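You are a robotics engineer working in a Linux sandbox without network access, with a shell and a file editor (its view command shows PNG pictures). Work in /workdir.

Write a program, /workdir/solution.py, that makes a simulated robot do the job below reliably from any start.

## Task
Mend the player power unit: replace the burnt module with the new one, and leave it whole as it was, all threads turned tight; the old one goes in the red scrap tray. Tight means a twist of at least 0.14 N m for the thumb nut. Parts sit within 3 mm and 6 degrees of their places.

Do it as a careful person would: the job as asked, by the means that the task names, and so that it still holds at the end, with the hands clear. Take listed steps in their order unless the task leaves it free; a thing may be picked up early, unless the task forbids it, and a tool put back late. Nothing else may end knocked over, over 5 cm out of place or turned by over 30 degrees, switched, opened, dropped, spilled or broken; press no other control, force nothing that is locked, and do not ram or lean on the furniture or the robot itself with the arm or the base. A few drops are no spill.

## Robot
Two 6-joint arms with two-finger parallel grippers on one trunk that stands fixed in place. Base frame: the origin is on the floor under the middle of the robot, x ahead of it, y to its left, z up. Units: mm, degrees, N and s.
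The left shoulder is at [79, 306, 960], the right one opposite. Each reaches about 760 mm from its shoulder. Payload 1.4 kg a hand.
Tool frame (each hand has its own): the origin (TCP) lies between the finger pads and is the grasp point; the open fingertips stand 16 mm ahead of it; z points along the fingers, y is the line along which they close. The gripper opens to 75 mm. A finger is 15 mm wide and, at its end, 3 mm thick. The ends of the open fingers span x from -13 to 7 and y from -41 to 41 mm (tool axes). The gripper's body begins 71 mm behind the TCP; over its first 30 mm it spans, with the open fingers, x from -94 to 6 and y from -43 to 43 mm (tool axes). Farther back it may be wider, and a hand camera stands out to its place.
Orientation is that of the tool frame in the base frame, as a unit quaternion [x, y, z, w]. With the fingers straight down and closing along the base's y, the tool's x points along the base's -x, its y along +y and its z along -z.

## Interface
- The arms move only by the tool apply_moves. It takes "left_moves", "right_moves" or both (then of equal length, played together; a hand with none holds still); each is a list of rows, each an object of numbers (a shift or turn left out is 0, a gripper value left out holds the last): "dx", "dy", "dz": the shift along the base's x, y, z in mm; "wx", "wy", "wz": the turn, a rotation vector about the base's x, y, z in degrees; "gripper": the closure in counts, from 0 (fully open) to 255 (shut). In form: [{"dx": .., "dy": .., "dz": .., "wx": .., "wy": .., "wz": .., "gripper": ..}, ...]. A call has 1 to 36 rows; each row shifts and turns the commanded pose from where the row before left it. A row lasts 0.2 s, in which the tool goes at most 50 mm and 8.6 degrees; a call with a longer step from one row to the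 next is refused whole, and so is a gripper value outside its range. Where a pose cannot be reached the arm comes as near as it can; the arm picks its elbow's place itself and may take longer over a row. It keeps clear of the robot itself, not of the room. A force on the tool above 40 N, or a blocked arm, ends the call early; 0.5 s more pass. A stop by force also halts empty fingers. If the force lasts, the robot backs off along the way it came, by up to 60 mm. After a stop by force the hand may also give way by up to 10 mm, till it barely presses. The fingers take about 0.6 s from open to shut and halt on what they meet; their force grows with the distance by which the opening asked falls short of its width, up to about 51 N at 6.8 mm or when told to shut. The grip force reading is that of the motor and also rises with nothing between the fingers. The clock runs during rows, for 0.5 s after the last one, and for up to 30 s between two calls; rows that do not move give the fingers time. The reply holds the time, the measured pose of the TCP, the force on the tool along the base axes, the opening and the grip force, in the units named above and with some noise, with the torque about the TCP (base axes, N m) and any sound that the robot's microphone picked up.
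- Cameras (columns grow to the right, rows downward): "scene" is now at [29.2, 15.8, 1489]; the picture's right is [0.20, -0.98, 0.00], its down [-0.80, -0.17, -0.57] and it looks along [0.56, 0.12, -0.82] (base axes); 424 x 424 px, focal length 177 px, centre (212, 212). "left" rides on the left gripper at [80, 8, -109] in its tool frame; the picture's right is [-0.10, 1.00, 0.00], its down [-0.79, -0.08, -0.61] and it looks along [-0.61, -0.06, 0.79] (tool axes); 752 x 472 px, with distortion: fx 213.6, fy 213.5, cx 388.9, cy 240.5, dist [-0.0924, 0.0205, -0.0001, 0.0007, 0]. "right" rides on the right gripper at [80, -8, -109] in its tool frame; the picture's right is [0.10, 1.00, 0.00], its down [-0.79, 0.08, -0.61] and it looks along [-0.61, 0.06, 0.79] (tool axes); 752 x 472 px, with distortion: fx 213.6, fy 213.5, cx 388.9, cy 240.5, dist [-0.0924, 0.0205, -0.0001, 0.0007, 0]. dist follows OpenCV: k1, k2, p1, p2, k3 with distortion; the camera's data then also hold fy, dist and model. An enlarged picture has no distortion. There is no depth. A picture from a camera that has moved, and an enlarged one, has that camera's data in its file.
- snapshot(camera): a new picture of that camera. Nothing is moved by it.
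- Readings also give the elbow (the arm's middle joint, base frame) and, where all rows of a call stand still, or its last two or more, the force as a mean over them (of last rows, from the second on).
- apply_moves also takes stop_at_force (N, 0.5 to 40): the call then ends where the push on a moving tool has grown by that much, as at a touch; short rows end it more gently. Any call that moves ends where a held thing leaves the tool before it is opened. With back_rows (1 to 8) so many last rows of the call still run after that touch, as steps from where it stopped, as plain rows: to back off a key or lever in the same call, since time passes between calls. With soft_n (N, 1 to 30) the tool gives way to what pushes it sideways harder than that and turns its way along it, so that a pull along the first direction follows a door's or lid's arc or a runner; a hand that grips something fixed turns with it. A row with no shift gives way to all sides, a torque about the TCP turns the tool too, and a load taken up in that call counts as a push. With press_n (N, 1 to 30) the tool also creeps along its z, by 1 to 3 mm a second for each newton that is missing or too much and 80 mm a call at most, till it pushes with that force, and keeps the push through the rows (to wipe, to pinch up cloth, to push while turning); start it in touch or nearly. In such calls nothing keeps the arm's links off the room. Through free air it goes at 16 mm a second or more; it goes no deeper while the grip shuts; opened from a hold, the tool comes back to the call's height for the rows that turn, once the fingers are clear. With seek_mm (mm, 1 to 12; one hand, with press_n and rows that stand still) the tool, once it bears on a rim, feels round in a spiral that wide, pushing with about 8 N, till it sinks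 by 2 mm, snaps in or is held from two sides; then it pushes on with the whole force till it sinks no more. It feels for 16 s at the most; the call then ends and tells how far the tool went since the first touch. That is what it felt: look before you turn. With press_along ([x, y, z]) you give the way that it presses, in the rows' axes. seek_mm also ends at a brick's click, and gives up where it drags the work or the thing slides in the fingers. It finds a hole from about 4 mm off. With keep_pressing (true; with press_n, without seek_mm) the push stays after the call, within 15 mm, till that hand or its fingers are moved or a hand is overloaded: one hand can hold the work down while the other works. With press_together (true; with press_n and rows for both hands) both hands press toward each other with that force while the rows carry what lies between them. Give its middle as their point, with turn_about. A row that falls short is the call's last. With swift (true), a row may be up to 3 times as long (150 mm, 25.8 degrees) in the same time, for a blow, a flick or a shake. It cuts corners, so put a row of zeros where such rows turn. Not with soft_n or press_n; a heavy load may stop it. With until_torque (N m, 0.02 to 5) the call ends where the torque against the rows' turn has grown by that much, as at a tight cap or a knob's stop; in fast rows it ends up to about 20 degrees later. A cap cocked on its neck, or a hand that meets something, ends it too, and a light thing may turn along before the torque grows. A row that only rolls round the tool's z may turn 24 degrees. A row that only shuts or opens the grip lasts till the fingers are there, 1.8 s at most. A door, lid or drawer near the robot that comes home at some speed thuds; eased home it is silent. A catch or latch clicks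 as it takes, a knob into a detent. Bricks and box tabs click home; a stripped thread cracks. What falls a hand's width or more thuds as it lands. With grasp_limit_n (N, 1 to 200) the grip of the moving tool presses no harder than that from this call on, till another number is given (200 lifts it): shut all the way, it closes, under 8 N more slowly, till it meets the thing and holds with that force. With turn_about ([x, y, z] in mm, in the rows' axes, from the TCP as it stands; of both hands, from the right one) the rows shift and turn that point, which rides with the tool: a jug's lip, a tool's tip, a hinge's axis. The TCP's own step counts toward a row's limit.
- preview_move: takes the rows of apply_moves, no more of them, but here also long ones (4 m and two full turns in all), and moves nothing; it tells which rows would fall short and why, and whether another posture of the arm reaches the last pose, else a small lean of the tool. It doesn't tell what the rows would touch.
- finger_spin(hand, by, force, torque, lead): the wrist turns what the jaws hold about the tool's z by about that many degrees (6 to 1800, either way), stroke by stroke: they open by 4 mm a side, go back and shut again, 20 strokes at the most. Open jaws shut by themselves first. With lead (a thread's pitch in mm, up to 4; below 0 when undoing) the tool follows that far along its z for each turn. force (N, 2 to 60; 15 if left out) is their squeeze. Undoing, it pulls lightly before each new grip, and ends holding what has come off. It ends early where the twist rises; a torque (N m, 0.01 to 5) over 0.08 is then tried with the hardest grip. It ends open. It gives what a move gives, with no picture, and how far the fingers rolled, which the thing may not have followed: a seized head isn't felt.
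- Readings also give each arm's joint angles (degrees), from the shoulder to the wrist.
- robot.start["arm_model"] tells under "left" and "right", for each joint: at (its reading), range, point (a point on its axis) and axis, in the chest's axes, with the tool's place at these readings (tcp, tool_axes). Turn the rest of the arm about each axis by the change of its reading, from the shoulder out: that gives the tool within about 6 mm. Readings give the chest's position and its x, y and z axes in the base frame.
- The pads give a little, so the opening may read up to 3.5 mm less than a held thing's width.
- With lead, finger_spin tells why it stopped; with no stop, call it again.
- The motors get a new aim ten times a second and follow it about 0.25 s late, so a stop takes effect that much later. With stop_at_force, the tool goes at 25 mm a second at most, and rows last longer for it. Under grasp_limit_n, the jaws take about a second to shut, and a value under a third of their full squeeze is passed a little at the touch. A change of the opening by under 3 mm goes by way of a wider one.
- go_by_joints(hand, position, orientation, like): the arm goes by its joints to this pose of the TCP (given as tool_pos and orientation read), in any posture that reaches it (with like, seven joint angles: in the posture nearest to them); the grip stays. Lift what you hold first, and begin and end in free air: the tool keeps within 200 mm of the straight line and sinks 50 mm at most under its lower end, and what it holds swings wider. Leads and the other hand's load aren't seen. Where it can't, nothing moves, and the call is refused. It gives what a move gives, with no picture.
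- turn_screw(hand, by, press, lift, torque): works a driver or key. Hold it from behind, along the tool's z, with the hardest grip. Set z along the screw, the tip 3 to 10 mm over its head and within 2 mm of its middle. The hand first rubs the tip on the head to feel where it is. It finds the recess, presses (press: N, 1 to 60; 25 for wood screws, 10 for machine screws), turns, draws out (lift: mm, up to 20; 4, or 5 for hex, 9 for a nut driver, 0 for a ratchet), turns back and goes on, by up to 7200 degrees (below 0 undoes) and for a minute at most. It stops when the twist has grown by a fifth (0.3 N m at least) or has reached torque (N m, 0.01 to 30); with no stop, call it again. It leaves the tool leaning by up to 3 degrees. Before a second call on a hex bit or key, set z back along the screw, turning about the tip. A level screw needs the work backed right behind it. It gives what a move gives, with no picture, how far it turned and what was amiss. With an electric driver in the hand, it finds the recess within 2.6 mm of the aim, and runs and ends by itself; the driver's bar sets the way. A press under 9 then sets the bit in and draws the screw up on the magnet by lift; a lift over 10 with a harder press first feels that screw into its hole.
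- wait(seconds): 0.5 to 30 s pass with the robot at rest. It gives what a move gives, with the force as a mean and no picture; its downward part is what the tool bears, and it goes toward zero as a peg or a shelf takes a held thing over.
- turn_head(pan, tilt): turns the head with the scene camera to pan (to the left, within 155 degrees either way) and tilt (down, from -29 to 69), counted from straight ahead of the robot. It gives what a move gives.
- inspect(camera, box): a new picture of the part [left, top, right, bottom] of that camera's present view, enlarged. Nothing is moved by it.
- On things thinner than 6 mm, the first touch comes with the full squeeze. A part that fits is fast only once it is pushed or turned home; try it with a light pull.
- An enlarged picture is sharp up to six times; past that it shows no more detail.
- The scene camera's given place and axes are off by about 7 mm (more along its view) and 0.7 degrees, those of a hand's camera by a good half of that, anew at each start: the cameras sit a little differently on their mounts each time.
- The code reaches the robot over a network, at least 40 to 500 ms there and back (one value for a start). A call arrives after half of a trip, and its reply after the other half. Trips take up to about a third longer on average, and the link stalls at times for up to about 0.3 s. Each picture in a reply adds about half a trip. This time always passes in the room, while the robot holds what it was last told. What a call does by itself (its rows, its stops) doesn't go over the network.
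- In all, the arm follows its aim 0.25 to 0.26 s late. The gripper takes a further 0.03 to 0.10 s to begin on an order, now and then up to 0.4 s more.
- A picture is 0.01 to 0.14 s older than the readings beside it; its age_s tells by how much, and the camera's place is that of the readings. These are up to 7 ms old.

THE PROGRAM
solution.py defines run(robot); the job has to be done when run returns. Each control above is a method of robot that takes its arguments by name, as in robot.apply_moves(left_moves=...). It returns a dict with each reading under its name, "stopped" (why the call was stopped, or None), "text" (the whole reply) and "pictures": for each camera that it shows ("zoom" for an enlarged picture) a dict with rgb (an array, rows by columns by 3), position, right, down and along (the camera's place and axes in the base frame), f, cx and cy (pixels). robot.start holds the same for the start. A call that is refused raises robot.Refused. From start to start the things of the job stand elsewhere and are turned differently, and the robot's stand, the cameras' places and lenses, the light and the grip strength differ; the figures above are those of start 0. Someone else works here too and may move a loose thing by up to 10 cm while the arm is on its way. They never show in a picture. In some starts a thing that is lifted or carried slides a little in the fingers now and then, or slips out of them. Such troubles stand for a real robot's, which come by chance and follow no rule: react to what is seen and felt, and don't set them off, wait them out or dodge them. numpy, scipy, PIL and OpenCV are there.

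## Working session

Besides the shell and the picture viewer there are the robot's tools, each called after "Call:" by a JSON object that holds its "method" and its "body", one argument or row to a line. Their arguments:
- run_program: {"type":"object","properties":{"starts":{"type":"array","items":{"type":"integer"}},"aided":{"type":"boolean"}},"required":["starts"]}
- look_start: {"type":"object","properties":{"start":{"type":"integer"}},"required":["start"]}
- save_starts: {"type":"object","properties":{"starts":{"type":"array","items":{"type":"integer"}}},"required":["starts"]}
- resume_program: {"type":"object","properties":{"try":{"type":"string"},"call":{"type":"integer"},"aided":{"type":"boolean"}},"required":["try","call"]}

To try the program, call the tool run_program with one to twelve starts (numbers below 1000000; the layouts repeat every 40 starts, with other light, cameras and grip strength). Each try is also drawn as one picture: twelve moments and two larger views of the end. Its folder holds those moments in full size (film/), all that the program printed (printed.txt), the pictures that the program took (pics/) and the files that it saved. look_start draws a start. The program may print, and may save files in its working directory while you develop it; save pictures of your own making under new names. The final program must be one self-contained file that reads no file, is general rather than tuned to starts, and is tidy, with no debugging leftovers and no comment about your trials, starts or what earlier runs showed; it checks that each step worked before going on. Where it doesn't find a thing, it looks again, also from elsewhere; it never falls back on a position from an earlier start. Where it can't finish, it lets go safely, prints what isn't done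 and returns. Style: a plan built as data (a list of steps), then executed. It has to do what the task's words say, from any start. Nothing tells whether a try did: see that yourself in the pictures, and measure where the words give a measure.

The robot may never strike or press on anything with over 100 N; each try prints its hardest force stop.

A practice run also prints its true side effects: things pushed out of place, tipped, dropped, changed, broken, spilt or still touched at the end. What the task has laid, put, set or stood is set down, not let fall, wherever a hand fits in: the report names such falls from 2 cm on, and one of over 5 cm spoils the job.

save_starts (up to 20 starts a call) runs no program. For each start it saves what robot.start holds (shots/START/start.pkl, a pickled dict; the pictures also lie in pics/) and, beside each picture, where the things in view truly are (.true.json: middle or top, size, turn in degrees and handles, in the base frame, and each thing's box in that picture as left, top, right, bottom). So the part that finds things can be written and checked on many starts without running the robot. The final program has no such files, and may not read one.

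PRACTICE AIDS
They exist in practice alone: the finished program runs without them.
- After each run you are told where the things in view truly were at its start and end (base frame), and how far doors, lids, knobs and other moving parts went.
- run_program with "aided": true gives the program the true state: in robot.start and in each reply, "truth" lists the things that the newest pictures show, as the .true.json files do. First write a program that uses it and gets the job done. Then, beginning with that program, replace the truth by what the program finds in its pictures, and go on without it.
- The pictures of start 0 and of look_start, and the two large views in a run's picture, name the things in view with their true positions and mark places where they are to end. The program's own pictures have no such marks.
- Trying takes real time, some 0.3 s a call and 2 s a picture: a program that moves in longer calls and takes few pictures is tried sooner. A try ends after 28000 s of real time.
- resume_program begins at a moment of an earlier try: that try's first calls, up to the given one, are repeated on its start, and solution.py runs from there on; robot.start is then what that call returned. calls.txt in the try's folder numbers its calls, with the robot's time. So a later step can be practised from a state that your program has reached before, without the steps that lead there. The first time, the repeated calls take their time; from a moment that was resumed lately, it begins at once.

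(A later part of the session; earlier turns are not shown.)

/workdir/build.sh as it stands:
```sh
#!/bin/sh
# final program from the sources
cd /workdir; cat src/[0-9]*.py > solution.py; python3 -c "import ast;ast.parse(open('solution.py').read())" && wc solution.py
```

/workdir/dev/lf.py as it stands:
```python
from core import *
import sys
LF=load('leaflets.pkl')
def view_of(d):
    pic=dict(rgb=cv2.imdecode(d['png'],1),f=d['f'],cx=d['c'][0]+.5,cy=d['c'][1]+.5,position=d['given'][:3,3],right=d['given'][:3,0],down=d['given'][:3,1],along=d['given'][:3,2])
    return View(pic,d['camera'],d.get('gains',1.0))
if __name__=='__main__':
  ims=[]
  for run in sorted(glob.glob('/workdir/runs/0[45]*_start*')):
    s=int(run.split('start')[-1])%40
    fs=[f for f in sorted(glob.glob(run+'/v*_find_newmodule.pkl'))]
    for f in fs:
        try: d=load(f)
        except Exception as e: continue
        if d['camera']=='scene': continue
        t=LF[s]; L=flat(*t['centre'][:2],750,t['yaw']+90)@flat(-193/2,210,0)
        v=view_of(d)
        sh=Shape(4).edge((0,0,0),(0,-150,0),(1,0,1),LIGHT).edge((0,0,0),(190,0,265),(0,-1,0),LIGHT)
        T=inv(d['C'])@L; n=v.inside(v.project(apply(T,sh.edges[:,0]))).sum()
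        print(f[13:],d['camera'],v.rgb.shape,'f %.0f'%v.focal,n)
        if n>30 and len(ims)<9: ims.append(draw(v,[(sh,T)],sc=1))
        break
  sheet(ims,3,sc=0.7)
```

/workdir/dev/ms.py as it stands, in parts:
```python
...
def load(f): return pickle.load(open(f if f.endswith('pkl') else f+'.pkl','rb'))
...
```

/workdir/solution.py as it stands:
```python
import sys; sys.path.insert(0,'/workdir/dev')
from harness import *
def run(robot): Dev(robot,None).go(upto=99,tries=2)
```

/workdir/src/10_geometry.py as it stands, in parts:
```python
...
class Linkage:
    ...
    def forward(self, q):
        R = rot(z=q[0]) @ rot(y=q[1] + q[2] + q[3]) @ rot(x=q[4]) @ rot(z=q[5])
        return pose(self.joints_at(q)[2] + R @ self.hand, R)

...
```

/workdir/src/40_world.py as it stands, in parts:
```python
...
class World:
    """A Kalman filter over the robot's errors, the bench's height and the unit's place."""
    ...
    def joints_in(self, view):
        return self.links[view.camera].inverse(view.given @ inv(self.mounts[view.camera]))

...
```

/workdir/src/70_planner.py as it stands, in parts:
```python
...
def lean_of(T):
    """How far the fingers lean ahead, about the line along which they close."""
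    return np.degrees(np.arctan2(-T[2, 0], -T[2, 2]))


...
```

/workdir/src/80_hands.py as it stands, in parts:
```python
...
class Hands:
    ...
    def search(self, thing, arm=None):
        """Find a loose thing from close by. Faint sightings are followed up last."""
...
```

```bash
cd /workdir && ./build.sh >/dev/null; awk '/===== 6/,0' runs/055_start994/log.txt | cut -c1-160 | head -70
```

```text
===== 6 ('take_off', 'heat sink') 347.8 #200 12:22:46 cpu 28
353.5 #201 l travel<close_in U [-19.5  -5.1  69.5] F [0.9, 0.2, 0.9] op 38.7   
353.5 #202 v065_case l sc 0.94 n 299 d [ 0.1 -0.1 -1. ] [-0.1 -0.1 -0.4] 0.6s
353.5 #203 v066_heatsink l sc 0.99 n 202 d [-0.4 -0.  -0.4] [0.1 0.1 0. ] 0.3s
356.0 #204 l settle<close_in U [-21.   -6.5  47.7] F [-1.3, 0.2, 0.6] op 38.7   
356.0 #205 v067_case l sc 0.98 n 260 d [-0.   0.3  0.1] [-0.   0.1  0.1] 0.1s
357.4 #206 l settle<close_in U [-19.8  -5.6  33.5] F [-0.5, 0.0, -0.4] op 38.7   
358.4 #207 l grip<shut_on U [-19.7  -5.6  33.9] F [0.9, -0.3, 3.3] op 23.8   
359.5 #208 l draw_off<free U [-19.8  -7.1  40.9] F [-0.3, 0.8, -1.0] op 23.8   
360.9 #209 l draw_off<free U [-19.9  -7.1  57.1] F [-1.4, 0.1, -0.3] op 23.8   
360.9 #210 v068_heatsink l sc 1.00 n 168 d [0.2 0.3 0.6] [-1.1 -0.2 -1. ] 0.6s
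370.1 #211 l travel<set_down U [188.2   3.  102.5] F [-4.3, 3.3, 14.7] op 23.8   ['left hand out of reach, approached as far as the arm can: row 29 (row 29: the
370.1 #212 v069_heatsink l sc 0.97 n 175 d [ 0.2 -0.1 -0.6] [ 0.3 -0.1  0.9] 3.6s
372.9 #213 l set_down<lay_down U [187.9   3.2 101.5] F [-3.5, 0.9, 15.6] op 23.8   ['left hand out of reach, approached as far as the arm can: row 1 (row 1: the
373.7 #214 l sink<set_down U [188.    3.2 101.4] F [-4.2, 2.1, 15.1] op 23.8   ['left hand out of reach, approached as far as the arm can: row 1 (row 1: the arm
375.1 #215 l push<set_down U [188.8   3.  102.2] F [-3.1, 0.9, 13.5] op 23.8 lead -2.3  
376.3 #216 l grip<let_go U [203.7  -5.9  42.2] F [-1.0, 1.3, 0.2] op 39.2 lead -3.0  
377.8 #217 l shift<let_go U [205.5  -3.6  77.9] F [-0.4, 0.0, 0.0] op 39.2   
377.8 #218 v070_heatsink l sc 0.51 n 253 d [  8.6 153.  -23.2] [-2.6  1.9  3.8] 4.4s
381.2 #219 r push<travel U [27.2  8.  35.6] F [-0.7, -0.1, 0.4] op 0.0   
382.8 #220 r shift<travel U [28.   6.7 83.1] F [1.1, 0.5, 0.6] op 0.0   
!!!!! take_off heat sink: there is no clear way for the right arm
384.4 #221 l withdraw<recover U [201.3 -11.9 110.3] F [0.3, -0.6, -0.4] op 39.2   
385.6 #222 r withdraw<recover U [ 29.7   6.9 115.7] F [0.4, 1.7, -1.7] op 0.0   
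!!!!! take_off heat sink: there is no clear way for the right arm
!!!!! take_off heat sink: there is no clear way for the right arm
!!!!! take_off heat sink: there is no clear way for the right arm
!!!!! take_off heat sink: there is no clear way for the right arm
!!!!! take_off heat sink: there is no clear way for the right arm
!!!!! take_off heat sink: there is no clear way for the right arm
!!!!! take_off heat sink: there is no clear way for the right arm
!!!!! take_off heat sink: there is no clear way for the right arm
!!!!! take_off heat sink: there is no clear way for the right arm
!!!!! take_off heat sink: there is no clear way for the right arm
!!!!! take_off heat sink: there is no clear way for the right arm
```

```bash
cd /workdir && awk '/===== 8/,0' runs/055_start949/log.txt | cut -c1-170 | grep -v "_tray\|_pad" | head -100
```

```text
===== 8 ('fit', 'new module') 415.5 #247 12:24:31 cpu 39
422.0 #248 l travel<stand_back U [-197.8 -212.7  225.6] F [0.9, 0.7, -0.5] op 33.8   
427.3 #249 l travel<go_over U [307.   75.7 103.3] F [0.0, 0.1, 0.1] op 49.8   
427.3 #251 v084_fingers l sc 0.83 n 103 d [ 1.   1.9 -0.5] [ 0.1 -0.2  0.1] 2.0s
      leaflet left [ 2.  -2.4] y0.1 [ 2.  -2.4] y0.1
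427.3 #252 v085_find_newmodule l ['0.88 [ 543. -147.  759.] y17 t90'] 1.0s
435.7 #253 l travel<stand_back U [-198.1 -212.2  222.8] F [-0.3, 0.5, -0.6] op 49.8   
440.8 #254 l travel<go_over U [310.5  90.  105.6] F [0.3, 0.4, 0.0] op 49.8   
440.8 #256 v087_fingers l sc 0.81 n 93 d [ 1.  -1.9 -0.4] [ 0.2 -0.4  0.1] 1.0s
      leaflet left [ 2.  -2.4] y0.1 [ 2.  -2.4] y0.1
440.8 #257 v088_find_newmodule l ['0.87 [ 545. -148.  759.] y17 t90'] 1.8s
440.8 #258 v089_newmodule l sc 0.84 n 102 d [-3.1  4.6 -5.8] [0.4 0.7 0.6] 0.4s
440.8 #258 v090_newmodule l sc 0.84 n 102 d [ 3.1 -4.6 -5.8] [-0.4 -0.7  0.6] 0.5s
      off new module on_seat [360.83 142.36  -1.33] tilt 90.5 [([348.0, 134.0, 10.0], 90)]
450.3 #259 l travel<stand_back U [-198.8 -212.3  222.1] F [1.1, 0.2, 0.1] op 49.8   
453.0 #260 r travel<close_in U [ 536.5 -225.7  268.7] F [0.2, -0.2, -0.5] op 46.6   ['right hand out of reach, approached as far as the arm can: row 4 (row 4: joint 4 at 
453.0 #261 v091_newmodule r sc 1.00 n 39 d [-6.1 -5.2 -3.6] [ 0.3 -0.5  1.1] 1.4s
453.0 #261 v092_newmodule r sc 1.00 n 39 d [ 6.1  5.2 -3.6] [-0.3  0.5  1.1] 1.0s
462.3 #262 r settle<close_in U [385.4  70.3  75.4] F [-7.4, -1.5, 8.9] op 46.8   
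463.8 #263 r settle<close_in U [365.2 105.   54.1] F [-7.8, -1.3, 9.8] op 46.8   
465.1 #264 r push<settle U [357.1 124.8  59.7] F [-4.4, 0.1, 3.3] op 46.5 lead 0.0  
!!!!! fit new module: the fingers do not get down to the new module
466.4 #265 r push<withdraw U [337.5 165.1  69.1] F [0.6, 0.8, 0.4] op 46.4   
467.7 #266 r withdraw<recover U [320.4 210.6 115.9] F [1.0, 1.4, -0.7] op 46.4   
474.1 #267 r travel<stand_back U [ 589.6 -164.3  305.5] F [0.3, 0.6, -0.1] op 46.4   ['right hand out of reach, approached as far as the arm can: row 21 (row 21: joint 4 
479.1 #268 l travel<go_over U [306.4  80.7 102.6] F [1.1, 0.8, 0.1] op 49.8   
479.1 #270 v094_fingers l sc 0.02 n 103 d [ 0.   0.6 -0. ] [0.  0.  0.2] 0.5s
      leaflet left [ 2.  -2.4] y0.1 [ 2.  -2.4] y0.1
479.1 #271 v095_find_newmodule l ['0.67 [ 555. -139.  759.] y-2 t90'] 1.5s
486.7 #272 l travel<stand_back U [-195.8 -209.6  222.8] F [0.5, 0.4, 0.0] op 49.8   
487.9 #273 r travel<stand_back U [ 588.7 -166.5  304.4] F [0.2, -0.5, 0.1] op 46.4   ['right hand out of reach, approached as far as the arm can: row 1 (row 1: joint 4 at
492.7 #274 l travel<go_over U [303.1  95.6 107.3] F [-0.6, 0.4, 1.0] op 49.8   
492.7 #276 v097_fingers l sc 0.03 n 78 d [ 0.1  1.5 -0.1] [0.  0.  0.4] 0.9s
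      leaflet left [ 2.  -2.4] y0.1 [ 2.  -2.4] y0.1
492.7 #277 v098_find_newmodule l ['0.94 [ 555. -138.  759.] y2 t90'] 0.8s
492.7 #278 v099_newmodule l sc 0.75 n 88 d [-1.   1.2 -0.7] [-0.3  2.7  2.3] 0.5s
492.7 #278 v100_newmodule l sc 0.75 n 88 d [ 1.  -1.2 -0.7] [ 0.3 -2.7  2.3] 0.5s
      off new module on_seat [353.05 157.75  -3.04] tilt 89.6 [([337.0, 143.0, 10.0], 90)]
497.7 #279 r travel<stand_back U [ 587.6 -169.   302.9] F [0.9, -0.4, 0.5] op 46.4   ['right hand out of reach, approached as far as the arm can: row 1 (row 1: joint 4 at
502.5 #280 l travel<stand_back U [-199.6 -211.6  220.3] F [2.0, 0.5, 0.0] op 49.8   
504.2 #281 r travel<close_in U [ 575.5 -167.1  300.8] F [-0.5, -0.2, -0.3] op 46.4   ['right hand out of reach, approached as far as the arm can: row 2 (row 2: joint 4 at
504.2 #282 v101_newmodule r sc 0.00 n 0 d [-3.9 -2.4 -0.1] [-0.1  0.1 -0.1] 0.6s
504.2 #282 v102_newmodule r sc 0.00 n 0 d [-5.5  4.4 29.2] [ 0.8  0.9 -0.1] 0.3s
!!!!! fit new module: the new module does not show where it lay
507.4 #283 r travel<stand_back U [ 586.5 -179.9  222.9] F [0.7, 0.7, 0.6] op 46.4   
512.4 #284 l travel<go_over U [320.8 112.8 100.5] F [-0.4, 0.7, 0.3] op 49.8   
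512.4 #286 v104_fingers l sc 0.01 n 77 d [ 0.1  0.5 -0. ] [0.  0.  0.1] 0.4s
      leaflet left [ 2.  -2.4] y0.1 [ 2.  -2.4] y0.1
512.4 #287 v105_find_newmodule l ['0.79 [ 551. -137.  758.] y1 t90'] 0.7s
520.3 #288 l travel<stand_back U [-195.7 -210.2  228.5] F [0.7, -0.3, 0.4] op 49.8   
525.6 #289 l travel<go_over U [315.7 112.2 101.9] F [-1.8, 1.5, 0.3] op 49.8   
525.6 #291 v107_fingers l sc 0.01 n 77 d [ 0.   0.5 -0. ] [0.  0.  0.1] 0.5s
      leaflet left [ 2.  -2.4] y0.1 [ 2.  -2.4] y0.1
525.6 #292 v108_find_newmodule l ['0.94 [ 550. -138.  758.] y2 t90'] 0.7s
525.6 #293 v109_newmodule l sc 0.92 n 90 d [-1.4  2.9 -3.5] [-0.1  0.8  0.5] 0.4s
525.6 #293 v110_newmodule l sc 0.92 n 90 d [ 1.4 -2.9 -3.5] [ 0.1 -0.8  0.5] 0.4s
      off new module on_seat [351.79 151.17  -2.31] tilt 89.9 [([337.0, 143.0, 10.0], 90)]
534.7 #294 l travel<stand_back U [-197.9 -213.6  221.6] F [0.2, 0.3, 0.1] op 49.8   
537.8 #295 r travel<close_in U [ 585.9 -180.8  294.6] F [0.2, 0.4, -1.5] op 46.4   ['right hand out of reach, approached as far as the arm can: row 3 (row 3: joint 4 at i
537.8 #296 v111_newmodule r sc 0.00 n 0 d [-5.6 -3.8 -0. ] [-0.2  0.2 -0.4] 0.3s
537.8 #296 v112_newmodule r sc 0.00 n 0 d [-7.6  4.3 29.4] [ 0.8  0.9 -0. ] 0.3s
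!!!!! fit new module: the new module does not show where it lay
540.9 #297 r travel<stand_back U [ 585.  -177.9  225.7] F [1.4, -0.9, 1.1] op 46.4   
546.2 #298 l travel<go_over U [311.9 111.6 104.3] F [-2.0, 2.4, -0.5] op 49.8   
546.2 #300 v114_find_newmodule l ['0.74 [ 557. -134.  758.] y179 t90'] 2.3s
553.6 #301 l travel<stand_back U [-198.5 -211.6  224.4] F [0.1, 0.1, 0.2] op 49.8   
559.1 #302 l travel<go_over U [309.4 121.5 108.9] F [-0.7, -0.6, 0.7] op 49.8   
559.1 #304 v116_find_newmodule l ['0.62 [ 554. -134.  758.] y3 t90'] 0.7s
566.4 #305 l travel<stand_back U [-196.3 -216.3  220.8] F [0.6, -0.5, 0.2] op 49.8   
566.4 #309 v117_find_newmodule s ['0.62 [740. 515. 755.] y139 t0', '0.42 [656. 561. 764.] y-15 t90'] 1.2s
566.4 #309 v118_find_newmodule s ['0.75 [ 759. -218.  756.] y19 t142', '0.55 [ 554. -134.  759.] y-94 t77', '0.35 [ 432. -271. 1005.] y-153 t0'] 1.5s
575.9 #310 r travel<go_over U [270.   70.2 101.9] F [-2.8, -1.7, -0.4] op 50.3   
575.9 #313 v121_find_newmodule r ['0.65 [ 554. -135.  758.] y-175 t90'] 1.1s
584.7 #314 r travel<stand_back U [ 586.3 -174.9  224.5] F [1.0, 1.1, 0.2] op 50.3   
590.0 #315 l travel<go_over U [309.5 119.3  99.2] F [-1.6, 1.5, 0.0] op 49.8   
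590.0 #317 v123_find_newmodule l ['0.71 [ 554. -134.  758.] y-175 t90'] 1.0s
590.0 #318 v124_newmodule l sc 0.73 n 98 d [ 1.3 -0.8 -0.7] [-0.4  0.3  1.5] 0.8s
590.0 #318 v125_newmodule l sc 0.73 n 98 d [-1.3  0.8 -0.7] [ 0.4 -0.3  1.5] 0.5s
      off new module on_seat [349.63 155.29  -3.32] tilt 90.4 [([337.0, 143.0, 10.0], 90)]
598.3 #319 l travel<stand_back U [-196.3 -210.4  227.8] F [-1.4, -0.9, -0.6] op 49.8   
601.0 #320 r travel<close_in U [ 474.9 -181.6  294.6] F [-1.0, -1.7, -0.5] op 46.6   ['right hand out of reach, approached as far as the arm can: row 7 (row 7: joint 4 at
601.0 #321 v126_newmodule r sc 0.48 n 23 d [ 8.1  6.  -8.6] [-0.2  4.5 -0.7] 0.9s
601.0 #321 v127_newmodule r sc 0.43 n 23 d [-8.  -6.1 -8.6] [ 0.1 -4.3 -0.4] 0.6s
!!!!! fit new module: the new module does not show where it lay
605.7 #322 r travel<stand_back U [ 587.4 -179.4  227.2] F [0.5, -0.8, 0.5] op 46.6   
610.9 #323 l travel<go_over U [312.5 113.9 105.7] F [0.5, -0.2, 0.2] op 49.8   
610.9 #325 v129_fingers l sc 0.03 n 69 d [-0.1 -1.4  0.1] [-0.  -0.  -0.4] 0.4s
      leaflet left [ 2.  -2.4] y0.1 [ 2.  -2.4] y0.1
610.9 #326 v130_find_newmodule l ['0.89 [ 556. -139.  758.] y2 t90'] 1.6s
619.1 #327 l travel<stand_back U [-194.3 -211.9  223.7] F [0.2, 0.5, 0.5] op 49.8   
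624.1 #328 l travel<go_over U [302.6 100.  102.6] F [0.7, -0.6, -0.2] op 49.8   
624.1 #330 v132_fingers l sc 0.03 n 75 d [ 0.   0.2 -0. ] [0.  0.  0.1] 0.7s
      leaflet left [ 2.  -2.4] y0.1 [ 2.  -2.4] y0.1
624.1 #331 v133_find_newmodule l ['0.91 [ 558. -141.  758.] y-177 t90'] 0.6s
624.1 #332 v134_newmodule l sc 0.73 n 90 d [ 1.2 -1.4 -1. ] [ 0.6 -1.9  2.8] 0.4s
624.1 #332 v135_newmodule l sc 0.73 n 90 d [-1.2  1.4 -1. ] [-0.6  1.9  2.8] 0.4s
      off new module on_seat [355.79 160.15  -2.88] tilt 89.4 [([337.0, 143.0, 10.0], 90)]
632.7 #333 l travel<stand_back U [-200.6 -214.7  223.5] F [0.5, -0.1, 0.2] op 49.8   
639.5 #334 r travel<close_in U [340.2 146.8  65.6] F [-5.4, 0.1, 4.7] op 46.7   
639.5 #335 v136_newmodule r sc 0.91 n 80 d [13.6 -1.1 -3.2] [1.4 2.9 0.7] 1.1s
```

```bash
cd /workdir && grep -h "out of reach" runs/055_start949/log.txt | head -2 | cut -c60-900; grep -h "out of reach" runs/055_start994/log.txt | head -1 | cut -c60-900; echo; grep -c "out of reach" runs/04[5-9]*/log.txt runs/05*/log.txt | grep -v ":0"; echo; grep -h "out of reach" runs/04[5-9]*/log.txt runs/05*/log.txt | sed -e 's/^[^ ]* #[0-9]* //' -e 's/ U .*approached as far as the arm can://' | sed 's/[0-9]\+/N/g' | cut -c1-140 | sort | uniq -c | sort -rn | head -20; sed -n '/^class Linkage/,$p' src/10_geometry.py
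```

```text
2, -0.2, -0.5] op 46.6   ['right hand out of reach, approached as far as the arm can: row 4 (row 4: joint 4 at its end (1 is at the shoulder); short by 9.0 mm and 0.0 degrees)']
0.3, 0.6, -0.1] op 46.4   ['right hand out of reach, approached as far as the arm can: row 21 (row 21: joint 4 at its end (1 is at the shoulder); short by 12.0 mm and 3.0 degrees)']
 3.3, 14.7] op 23.8   ['left hand out of reach, approached as far as the arm can: row 29 (row 29: the arm would meet the other arm; short by 8.0 mm and 0.0 degrees)']

runs/046_start45/log.txt:2
runs/046_start69/log.txt:3
runs/046_start78/log.txt:5
runs/047_start65/log.txt:1
runs/055_start604/log.txt:1
runs/055_start645/log.txt:3
runs/055_start905/log.txt:3
runs/055_start949/log.txt:10
runs/055_start994/log.txt:3

      8 r travel<close_in row N (row N: joint N at its end (N is at the shoulder); short by N.N mm and N.N degrees)']
      3 r travel<stand_back row N (row N: joint N at its end (N is at the shoulder); short by N.N mm and N.N degrees)']
      3 l travel<stand_back row N (row N: joint N at its end (N is at the shoulder); short by N.N mm and N.N degrees)']
      3 l travel<set_down row N (row N: the arm would meet the robot's body; short by N.N mm and N.N degrees)"]
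      3 l sink<set_down row N (row N: the arm would meet the robot's body; short by N.N mm and N.N degrees)"]
      3 l set_down<lay_down row N (row N: the arm would meet the robot's body; short by N.N mm and N.N degrees)"]
      2 l shift<let_go row N (row N: joint N at its end (N is at the shoulder); short by N.N mm and N.N degrees)']
      1 l travel<set_down row N (row N: the arm would meet the other arm; short by N.N mm and N.N degrees)']
      1 l travel<go_over row N (row N: joint N at its end (N is at the shoulder); short by N.N mm and N.N degrees)']
      1 l travel<close_in row N (row N: the arm would meet the robot's body; short by N.N mm and N.N degrees)"]
      1 l sink<set_down row N (row N: the arm would meet the other arm; short by N.N mm and N.N degrees)']
      1 l set_down<lay_down row N (row N: the arm would meet the other arm; short by N.N mm and N.N degrees)']
      1 l set_down<lay_down row N (row N: joint N at its end (N is at the shoulder); short by N.N mm and N.N degrees)']
class Linkage:
    """Closed-form kinematics of one arm.

    Joints: heading, shoulder, elbow, wrist pitch, wrist yaw, roll.
    """

    def __init__(self, model, chest):
        points = np.array(model["point"]) + chest
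        at, limits = np.array(model["at"]), np.array(model["range"])
        used = [0, 1, 3, 4, 5, 6]
        side = np.sign(model["axis"][0][2])
        sign, zero = np.array([side, 1, 1, 1, side, side]), np.array([0, 0, 0, 0, 90, 0])
        self.low, self.high = np.sort((limits[used].T - zero) * sign, axis=0)
        q = (at[used] - zero) * sign
        self.base = np.r_[points[0, :2], points[1, 2]]
        shoulder, elbow, wrist, knuckle = (points[[1, 3, 4, 5]] - self.base) @ rot(z=q[0])
        self.offset = shoulder[0]
        self.upper, self.fore = norm(elbow - shoulder), norm(wrist - elbow)
        self.bend = np.degrees(np.arctan2(*(wrist - elbow)[::2])) - q[1] - q[2]
        self.wrist = (knuckle - wrist) @ rot(y=q[1:4].sum())[:, 2]
        self.hand = np.zeros(3)
        self.hand = apply(inv(self.forward(q)), np.array(model["tcp"]) + chest)

    def joints_at(self, q):
        """Places of the elbow, the wrist and the knuckle (the wrist's yaw joint)."""
        a = np.radians([q[1], q[1] + q[2] + self.bend, q[1] + q[2] + q[3]])
        lengths = np.array([self.upper, self.fore, self.wrist])
        r, z = self.offset + np.cumsum(lengths * np.sin(a)), np.cumsum(lengths * np.cos(a))
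        heading = np.radians(q[0])
        return self.base + np.c_[r * np.cos(heading), r * np.sin(heading), z]

    def forward(self, q):
        R = rot(z=q[0]) @ rot(y=q[1] + q[2] + q[3]) @ rot(x=q[4]) @ rot(z=q[5])
        return pose(self.joints_at(q)[2] + R @ self.hand, R)

    def inverse(self, T):
        """Joints for a tool pose; beyond reach the elbow comes out below its limit."""
        knuckle = T[:3, 3] - T[:3, :3] @ self.hand - self.base
        heading = np.degrees(np.arctan2(knuckle[1], knuckle[0]))
        M = rot(z=-heading) @ T[:3, :3]
        pitch = np.arctan2(M[0, 2], M[2, 2]) % (2 * np.pi)
        yaw, roll = np.degrees([-np.arcsin(np.clip(M[1, 2], -1, 1)), np.arctan2(M[1, 0], M[1, 1])])
        r = np.hypot(*knuckle[:2]) - self.offset - self.wrist * np.sin(pitch)
        z = knuckle[2] - self.wrist * np.cos(pitch)
        cosine = (r * r + z * z - self.upper ** 2 - self.fore ** 2) / (2 * self.upper * self.fore)
        fold = np.arccos(np.clip(cosine, -1, 1)) - max(cosine - 1, 0) * 3
        shoulder = np.degrees(np.arctan2(r, z) - np.arctan2(self.fore * np.sin(fold),
                                                             self.upper + self.fore * np.cos(fold)))
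        elbow = np.degrees(fold) - self.bend
        return np.array([heading, shoulder, elbow, np.degrees(pitch) - shoulder - elbow, yaw, roll])

    def give(self, q, force):
        """Degrees by which the soft joints must be aimed ahead for the tool to push with this force."""
        place = self.forward(q)[:3, 3]
        levers = np.array([self.forward(q + 0.01 * e)[:3, 3] - place for e in np.eye(6)]) / np.radians(10)
        return np.degrees(levers @ force / JOINT_STIFFNESS)

    def margin(self, q):
        """Degrees that are left to the nearest joint limit or to the stretched elbow."""
        return min((q - self.low).min(), (self.high - q).min(), (q[2] + self.bend - 22) / 2)
```

```bash
cd /workdir && awk '/===== 8/,0' runs/055_start905/log.txt | cut -c1-150 | grep -v "_tray\|_pad\|_fingers\|leaflet" | awk '/not to be found/{exit} {print}' | grep -v "find_newmodule . \[\]" | head -170
```

```text
===== 8 ('fit', 'new module') 429.7 #259 12:24:57 cpu 40
437.2 #260 l travel<stand_back U [-184.9 -186.1  226. ] F [1.3, -0.5, 0.2] op 33.8   
439.8 #261 r travel<go_over U [499.8  -5.4 190.1] F [1.0, 0.1, 0.6] op 49.8   
439.8 #264 v086_find_newmodule r ['0.93 [ 545. -242.  758.] y50 t90'] 0.7s
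439.8 #265 v087_find_newmodule r ['0.92 [ 545. -242.  758.] y49 t90'] 2.0s
439.8 #266 v088_newmodule r sc 0.93 n 86 d [-0.6  0.7 -0.2] [-0.2  0.8 -0.3] 0.9s
439.8 #266 v089_newmodule r sc 0.93 n 86 d [ 0.6 -0.7 -0.2] [ 0.2 -0.8 -0.3] 0.7s
      off new module on_seat [475.1  174.98  -3.54] tilt 89.9 [([458.0, 175.0, 10.0], 90)]
447.8 #267 r travel<stand_back U [ 594.8 -156.1  227.6] F [-0.3, 1.3, -0.6] op 49.8   
451.9 #268 r travel<close_in U [462.1 178.4  51.2] F [-2.0, -0.3, 0.1] op 45.6   
451.9 #269 v090_newmodule r sc 0.92 n 102 d [4.5 8.8 2.6] [-0.3 -0.4 -0.7] 2.5s
451.9 #269 v091_newmodule r sc 0.92 n 102 d [-4.5 -8.8  2.6] [ 0.3  0.4 -0.7] 1.3s
454.8 #270 r settle<close_in U [460.3 178.6  33.8] F [0.3, 0.0, 0.4] op 45.6   
454.8 #271 v092_newmodule r sc 0.99 n 82 d [ 2.1  0.4 -1.5] [ 0.1  0.4 -1.4] 0.3s
454.8 #271 v093_newmodule r sc 0.99 n 82 d [-2.  -0.4 -1.5] [-0.1 -0.4 -1.4] 0.3s
456.6 #272 r settle<close_in U [457.8 174.4  16.8] F [-0.7, -0.4, 0.5] op 45.6   
457.5 #273 r settle<close_in U [459.1 174.7  16.5] F [-0.6, 0.5, -0.7] op 45.6   
458.4 #274 r settle<close_in U [458.8 176.9  18.5] F [-0.2, -1.7, -0.3] op 45.6   
459.9 #275 r grip<shut_on U [458.9 176.4  18.5] F [-0.6, 0.7, 0.0] op 30.5   
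461.0 #276 r shift<pick U [459.4 174.3  30.7] F [-0.5, 0.1, -0.8] op 30.5   
461.0 #277 v094_newmodule r sc 1.00 n 73 d [-0.2  0.1  0.9] [-0.3 -0.3  0. ] 0.1s
461.0 #277 v095_newmodule r sc 1.00 n 73 d [ 0.2 -0.1  0.9] [0.3 0.3 0. ] 0.2s
465.8 #278 r travel<set_down U [161.8 -28.   38.3] F [0.3, 0.8, 1.1] op 30.5   
465.8 #279 v096_newmodule r sc 0.91 n 74 d [-0.4 -0.   1. ] [-0.4 -0.1 -0.1] 0.1s
465.8 #279 v097_newmodule r sc 0.92 n 74 d [ 0.4 -0.   1. ] [ 0.2  0.2 -0. ] 0.1s
467.4 #280 r set_down<lay_down U [166.  -26.5  21.1] F [-2.0, -0.7, 0.4] op 30.5   
468.4 #281 r sink<set_down U [164.5 -25.3  18.5] F [-0.8, -1.4, 3.2] op 30.5   
469.7 #282 r push<set_down U [164.7 -25.   18.7] F [-0.7, -0.4, 0.0] op 30.5 lead -2.0  
470.7 #283 r grip<let_go U [164.5 -25.2  18. ] F [-0.2, 0.5, -0.2] op 45.6 lead -2.2  
472.2 #284 r shift<let_go U [163.8 -24.1  52.1] F [0.7, -0.9, -0.8] op 45.6   
472.2 #285 v098_newmodule r sc 0.92 n 102 d [ 0.7  0.9 -0.8] [ 0.8 -0.  -0.1] 0.8s
472.2 #285 v099_newmodule r sc 0.92 n 102 d [-0.7 -0.9 -0.8] [-0.8  0.  -0.1] 1.0s
477.9 #286 r travel<stand_back U [ 599.8 -152.9  227.8] F [0.3, -0.5, 0.1] op 45.6   
482.7 #287 l travel<close_in U [161.6 -23.5  52.7] F [-1.0, 0.6, 1.4] op 45.7   
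482.7 #288 v100_newmodule l sc 0.65 n 108 d [13.3 -3.  -3.5] [ 0.2 -1.3  1.1] 1.0s
482.7 #288 v101_newmodule l sc 0.98 n 108 d [-13.7   3.3  -4.2] [-0.5  1.4  1.1] 0.9s
!!!!! fit new module: the new module is not where it was taken to be
486.0 #289 l withdraw<recover U [164.1 -18.1  90.4] F [0.4, 0.4, -0.5] op 45.7   
489.8 #290 l travel<go_over U [163.9 -32.2 100.8] F [0.3, -0.1, -0.6] op 49.5   
489.8 #292 v103_find_newmodule l ['0.94 [368.  74. 758.] y140 t90'] 2.3s
489.8 #293 v104_find_newmodule l ['0.92 [368.  74. 758.] y140 t90'] 2.2s
489.8 #294 v105_newmodule l sc 0.99 n 98 d [ 1.2  2.6 -0. ] [-0.3 -0.   0.5] 0.6s
489.8 #294 v106_newmodule l sc 0.99 n 98 d [-1.2 -2.6 -0. ] [0.3 0.  0.5] 0.6s
      off new module on_seat [185.6  -28.25  -3.26] tilt 89.9 [([158.0, -30.0, 10.0], 90)]
498.9 #295 l travel<stand_back U [-184.  -187.9  224.8] F [0.3, 0.2, -0.4] op 49.5   
503.5 #296 l travel<close_in U [155.8 -27.5  54.9] F [-0.2, 1.0, 0.1] op 46.1   
503.5 #297 v107_newmodule l sc 0.71 n 108 d [ 1.4 -2.3  1. ] [-0.1 -0.1  0.1] 1.0s
503.5 #297 v108_newmodule l sc 1.00 n 108 d [-1.4  2.1  1.2] [-0.3 -0.5 -0.2] 0.4s
!!!!! fit new module: the new module is not where it was taken to be
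505.9 #298 l withdraw<recover U [157.2 -28.9  88.5] F [-0.6, 0.5, 0.7] op 46.1   
509.4 #299 l travel<go_over U [159.  -27.8 100. ] F [1.4, -0.6, 0.0] op 49.8   
509.4 #300 v109_find_newmodule l ['0.88 [369.  73. 758.] y140 t90'] 1.1s
509.4 #301 v110_find_newmodule l ['0.96 [368.  73. 758.] y140 t90'] 0.9s
509.4 #302 v111_newmodule l sc 0.99 n 98 d [1.  2.1 0.1] [-0.3 -0.1  0.4] 0.5s
509.4 #302 v112_newmodule l sc 0.99 n 98 d [-1.  -2.1  0.1] [0.3 0.1 0.4] 0.5s
      off new module on_seat [186.82 -28.1   -3.39] tilt 89.8 [([158.0, -30.0, 10.0], 90)]
517.2 #303 l travel<stand_back U [-183.  -188.8  225.3] F [0.3, 0.7, 0.8] op 49.8   
521.0 #304 l travel<close_in U [157.4 -25.9  53.5] F [0.7, -0.3, 1.7] op 46.1   
521.0 #305 v113_newmodule l sc 0.99 n 98 d [ 1.2 -1.1  1.4] [-2.1  0.   0.2] 0.4s
521.0 #305 v114_newmodule l sc 0.99 n 98 d [-1.2  1.1  1.4] [ 2.1 -0.   0.2] 0.5s
523.1 #306 l settle<close_in U [158.7 -31.3  30.3] F [0.2, 0.9, 0.1] op 46.1   
523.1 #307 v115_newmodule l sc 0.98 n 98 d [ 0.2 -0.8 -0.4] [-4.2 -0.2  0.1] 0.4s
523.1 #307 v116_newmodule l sc 0.98 n 98 d [-0.2  0.8 -0.4] [4.2 0.2 0.1] 0.4s
525.2 #308 l settle<close_in U [158.9 -30.1  19.3] F [1.6, 0.5, 2.4] op 46.1   
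526.3 #309 l grip<shut_on U [160.  -30.2  19.6] F [-0.3, 1.4, 3.2] op 31.4   
527.3 #310 l shift<pick U [160.3 -32.3  35. ] F [-0.7, -0.5, -0.9] op 31.4   
527.3 #311 v117_newmodule l sc 0.44 n 73 d [ 0.8 -0.6 -0.7] [-0.3  0.3 -1.7] 0.1s
527.3 #311 v118_newmodule l sc 0.44 n 73 d [-0.8  0.6 -0.7] [ 0.3 -0.3 -1.7] 0.1s
527.3 #312 v119_newmodule l sc 0.94 n 62 d [ 1.2 -0.8 -0.3] [-0.6 -9.8 -1. ] 0.5s
527.3 #312 v120_newmodule l sc 0.91 n 80 d [0.7 0.1 0.3] [7.7 9.6 3.8] 0.7s
527.3 #313 v121_newmodule l sc 0.92 n 71 d [-0.1  0.  -0.5] [ 4.6 -0.  -0.1] 0.1s
527.3 #313 v122_newmodule l sc 0.92 n 71 d [ 0.1 -0.  -0.5] [-4.6  0.  -0.1] 0.1s
533.1 #314 l travel<set_down U [ -67.1 -114.8   69.6] F [0.0, 0.4, 0.1] op 31.4   ["left hand out of reach, approached as far as the arm can: row 13 (
533.1 #315 v123_newmodule l sc 0.94 n 72 d [ 0.5 -0.4  0.9] [-8.   0.2  0.4] 0.2s
533.1 #315 v124_newmodule l sc 0.90 n 61 d [-0.4  0.1 -0.2] [ 0.4  0.1 -0.8] 0.1s
534.6 #316 l set_down<lay_down U [ -67.  -115.1   69.3] F [0.6, -0.5, -0.1] op 31.4   ["left hand out of reach, approached as far as the arm can: row 
535.5 #317 l sink<set_down U [ -67.  -115.1   69.3] F [-0.5, 0.8, 0.0] op 31.4   ["left hand out of reach, approached as far as the arm can: row 1 (ro
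536.8 #318 l push<set_down U [ -67.2 -117.4   75.3] F [0.1, 0.0, -1.3] op 31.4 lead -1.3  
537.8 #319 l grip<let_go U [ -68.3 -118.3   75.5] F [0.5, 0.4, -0.2] op 45.8 lead -6.8  ['heard: thud']
539.3 #320 l shift<let_go U [ -70.  -118.5  121.3] F [0.2, -0.5, 0.3] op 45.8   
539.3 #321 v125_newmodule l sc 0.35 n 130 d [-20.6 -14.4  18.3] [-1.6 -2.  -3.9] 1.1s
539.3 #321 v126_newmodule l sc 0.32 n 130 d [20.6 14.3 18.1] [ 2.6  1.3 -3.7] 2.8s
544.4 #322 l travel<go_over U [-79.9 -41.5  98. ] F [-1.0, 0.5, 0.6] op 49.8   
547.5 #324 l travel<stand_back U [-183.8 -187.6  226.7] F [0.7, -0.8, 0.5] op 49.8   
547.5 #328 v128_find_newmodule s ['0.61 [745. 412. 755.] y-41 t0', '0.48 [656. 461. 758.] y41 t90'] 1.7s
547.5 #328 v129_find_newmodule s ['0.70 [ 650. -295.  807.] y-8 t154'] 0.9s
553.9 #329 l travel<go_over U [-14.1 -36.  102.7] F [-0.6, 0.0, 0.5] op 49.8   
556.5 #331 l travel<go_over U [-167.3  -53.7   96.1] F [-0.3, 0.1, -0.4] op 49.8   
559.4 #333 l travel<go_over U [-26.6  86.2 140.6] F [0.9, 0.2, -0.7] op 49.8   
562.5 #335 l travel<go_over U [-174.4   68.8   99.3] F [-0.4, -1.3, -0.1] op 49.8   
566.0 #337 l travel<go_over U [130.7 -25.  136.1] F [1.4, -0.8, 0.7] op 49.8   
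571.4 #339 l travel<go_over U [-312.8  -65.1  102.7] F [-0.2, 0.2, 0.2] op 49.8   
575.4 #341 l travel<go_over U [128.   96.1 139.5] F [1.1, -0.1, 0.1] op 49.8   
581.3 #344 l travel<go_over U [-329.5   60.   136. ] F [-0.3, 0.6, 0.1] op 49.8   
584.3 #346 l travel<stand_back U [-184.3 -182.6  231.4] F [1.2, 0.4, 1.0] op 49.8   
588.1 #347 r travel<go_over U [280.3 -14.2 101.5] F [0.3, 0.4, 0.2] op 49.6   
592.3 #351 r travel<go_over U [299.7  69.1  95.6] F [-0.5, 0.3, 0.4] op 49.6   
595.7 #354 r travel<go_over U [428.6   5.8 100.9] F [-1.1, -0.1, 0.8] op 49.6   
600.8 #359 r travel<go_over U [423.7 120.4  99.9] F [0.2, -0.8, 0.1] op 49.6   
608.0 #364 r travel<stand_back U [ 599.  -157.2  222.4] F [-0.2, 1.0, 0.2] op 49.6   
611.4 #365 l travel<go_over U [-246.2  206.5  140.1] F [1.9, -0.1, 0.5] op 49.8   
611.4 #366 v152_find_newmodule l ['0.37 [745. 422. 759.] y-56 t49'] 0.9s
614.5 #367 l travel<go_over U [-193.7  249.7  132.8] F [0.2, -0.2, 0.8] op 49.8   
614.5 #368 v153_find_newmodule l ['0.37 [755. 409. 758.] y146 t90'] 0.8s
```

```bash
cd /workdir/dev && cat > short.py <<'E'
from lf import *
import re
st=load('/workdir/runs/055_start905/start.pkl'); w=World(st); k=w.links['left']; print('low',k.low,'high',k.high,'bend',k.bend,'base',k.base,k.offset,k.upper,k.fore,k.wrist,k.hand); print(w.links['right'].low,w.links['right'].high)
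for run in sorted(glob.glob('/workdir/runs/0[45]*/log.txt')):
    L=open(run).read().split('\n')
    for i,l in enumerate(L):
        if 'out of reach' not in l: continue
        m=re.search(r' (v\d+_\w+) ',L[i+1]); why=re.search(r'\(row \d+: (.*?)\)[\'"]',l).group(1); q=''
        if m:
            d=load(run[:-7]+m.group(1)+'.pkl')
            if d['camera']!='scene':
                ww=World(load(run[:-7]+'start.pkl')); v=view_of(d); J=ww.joints_in(v); T=ww.links[v.camera].forward(J); q='%s %s lean %.0f'%(J.round(0),T[:3,3].round(),lean_of(T))
        print(run[14:-8],l.split(' U ')[0].split('#')[1],why[:28],why[-28:],q)
E
python3 short.py
```

```text
low [-173.  -88.    2.  -88.  -88. -118.] high [148. 118. 175.  88.  88. 118.] bend -13.75580016575887 base [ 59.9 299.9 959.7] 20.056151204383482 264.0064014375409 252.24301774281085 73.93123784984428 [ 44.03   0.06 166.34]
[-148.  -88.    2.  -88.  -88. -118.] [173. 118. 175.  88.  88. 118.]
041_start25 335 l travel<close_in the arm would meet the robot rt by 3.0 mm and 0.0 degrees [ 17.  -3. 159. -12.   5.  -0.] [319. 362. 805.] lean 36
041_start7 730 l travel<close_in joint 4 at its end (1 is at  rt by 9.0 mm and 0.0 degrees [12. 66. 51. 88. -5. 13.] [414. 402. 811.] lean -25
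046_start45 421 l travel<stand_back joint 4 at its end (1 is at  t by 21.0 mm and 0.0 degrees 
046_start45 422 l travel<stand_back joint 4 at its end (1 is at  t by 45.0 mm and 0.0 degrees 
046_start69 297 l travel<set_down the arm would meet the robot t by 28.0 mm and 3.0 degrees [-22. -20. 163. -10.   3.   3.] [309. 195. 853.] lean 47
046_start69 299 l set_down<lay_down the arm would meet the robot t by 14.0 mm and 1.0 degrees 
046_start69 300 l sink<set_down the arm would meet the robot rt by 3.0 mm and 0.0 degrees 
046_start78 353 l set_down<lay_down joint 4 at its end (1 is at  rt by 6.0 mm and 3.0 degrees 
046_start78 358 l shift<let_go joint 4 at its end (1 is at  t by 11.0 mm and 0.0 degrees [-37.  73.  38.  85.  -0.   3.] [391.  51. 783.] lean -16
046_start78 360 l travel<go_over joint 4 at its end (1 is at  t by 11.0 mm and 0.0 degrees [-37.  57.  55.  86.  -0.   3.] [360.  75. 855.] lean -18
046_start78 387 l shift<let_go joint 4 at its end (1 is at  t by 11.0 mm and 0.0 degrees [-38.  73.  38.  85.   0.   2.] [387.  48. 785.] lean -16
046_start78 389 l travel<stand_back joint 4 at its end (1 is at  t by 10.0 mm and 0.0 degrees 
047_start65 338 l travel<close_in the arm would meet the robot rt by 4.0 mm and 0.0 degrees [ 16.  -5. 166. -26.   5.  -4.] [322. 357. 807.] lean 44
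055_start604 284 r travel<close_in joint 4 at its end (1 is at  t by 10.0 mm and 0.0 degrees [ -3. -36. 126.  87.   1.  13.] [ 139. -298.  993.] lean 3
055_start645 281 l travel<set_down the arm would meet the robot t by 25.0 mm and 0.0 degrees [ 14. -22. 164.  -6.   1.   0.] [309. 361. 847.] lean 45
055_start645 283 l set_down<lay_down the arm would meet the robot t by 10.0 mm and 0.0 degrees 
055_start645 284 l sink<set_down the arm would meet the robot rt by 3.0 mm and 0.0 degrees 
055_start905 314 l travel<set_down the arm would meet the robot t by 10.0 mm and 3.0 degrees [ 16. -16. 164.  -2.  17. -17.] [291. 303. 825.] lean 31
055_start905 316 l set_down<lay_down the arm would meet the robot t by 11.0 mm and 2.0 degrees 
055_start905 317 l sink<set_down the arm would meet the robot rt by 7.0 mm and 1.0 degrees 
055_start949 260 r travel<close_in joint 4 at its end (1 is at  rt by 9.0 mm and 0.0 degrees [  3. -37. 117.  88.   3.  13.] [ 160. -296. 1026.] lean 12
055_start949 267 r travel<stand_back joint 4 at its end (1 is at  t by 12.0 mm and 3.0 degrees 
055_start949 273 r travel<stand_back joint 4 at its end (1 is at  rt by 6.0 mm and 1.0 degrees 
055_start949 279 r travel<stand_back joint 4 at its end (1 is at  rt by 5.0 mm and 1.0 degrees 
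055_start949 281 r travel<close_in joint 4 at its end (1 is at  t by 25.0 mm and 0.0 degrees [-14. -22. 103.  88.   0.  -2.] [ 212. -339. 1058.] lean 11
055_start949 295 r travel<close_in joint 4 at its end (1 is at  rt by 8.0 mm and 0.0 degrees [-18. -25. 106.  87.  -1.  -8.] [ 198. -348. 1052.] lean 12
055_start949 320 r travel<close_in joint 4 at its end (1 is at  t by 15.0 mm and 0.0 degrees [ 19. -22. 105.  88.   4.  30.] [ 206. -238. 1050.] lean 10
055_start949 352 r travel<close_in joint 4 at its end (1 is at  rt by 8.0 mm and 0.0 degrees [ -2. -37. 117.  88.   0.   9.] [ 160. -297. 1026.] lean 12
055_start949 399 r travel<close_in joint 4 at its end (1 is at  t by 11.0 mm and 0.0 degrees [-19. -26. 107.  87.  -2.  -8.] [ 196. -346. 1052.] lean 12
055_start949 415 r travel<close_in joint 4 at its end (1 is at  t by 11.0 mm and 0.0 degrees [-17. -25. 106.  87.  -2.  -7.] [ 201. -342. 1053.] lean 12
055_start994 211 l travel<set_down the arm would meet the other rt by 8.0 mm and 0.0 degrees [-43.  62.  45.  76. -53. -89.] [493.  41. 858.] lean 53
055_start994 213 l set_down<lay_down the arm would meet the other t by 12.0 mm and 1.0 degrees 
055_start994 214 l sink<set_down the arm would meet the other rt by 3.0 mm and 0.0 degrees 
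```

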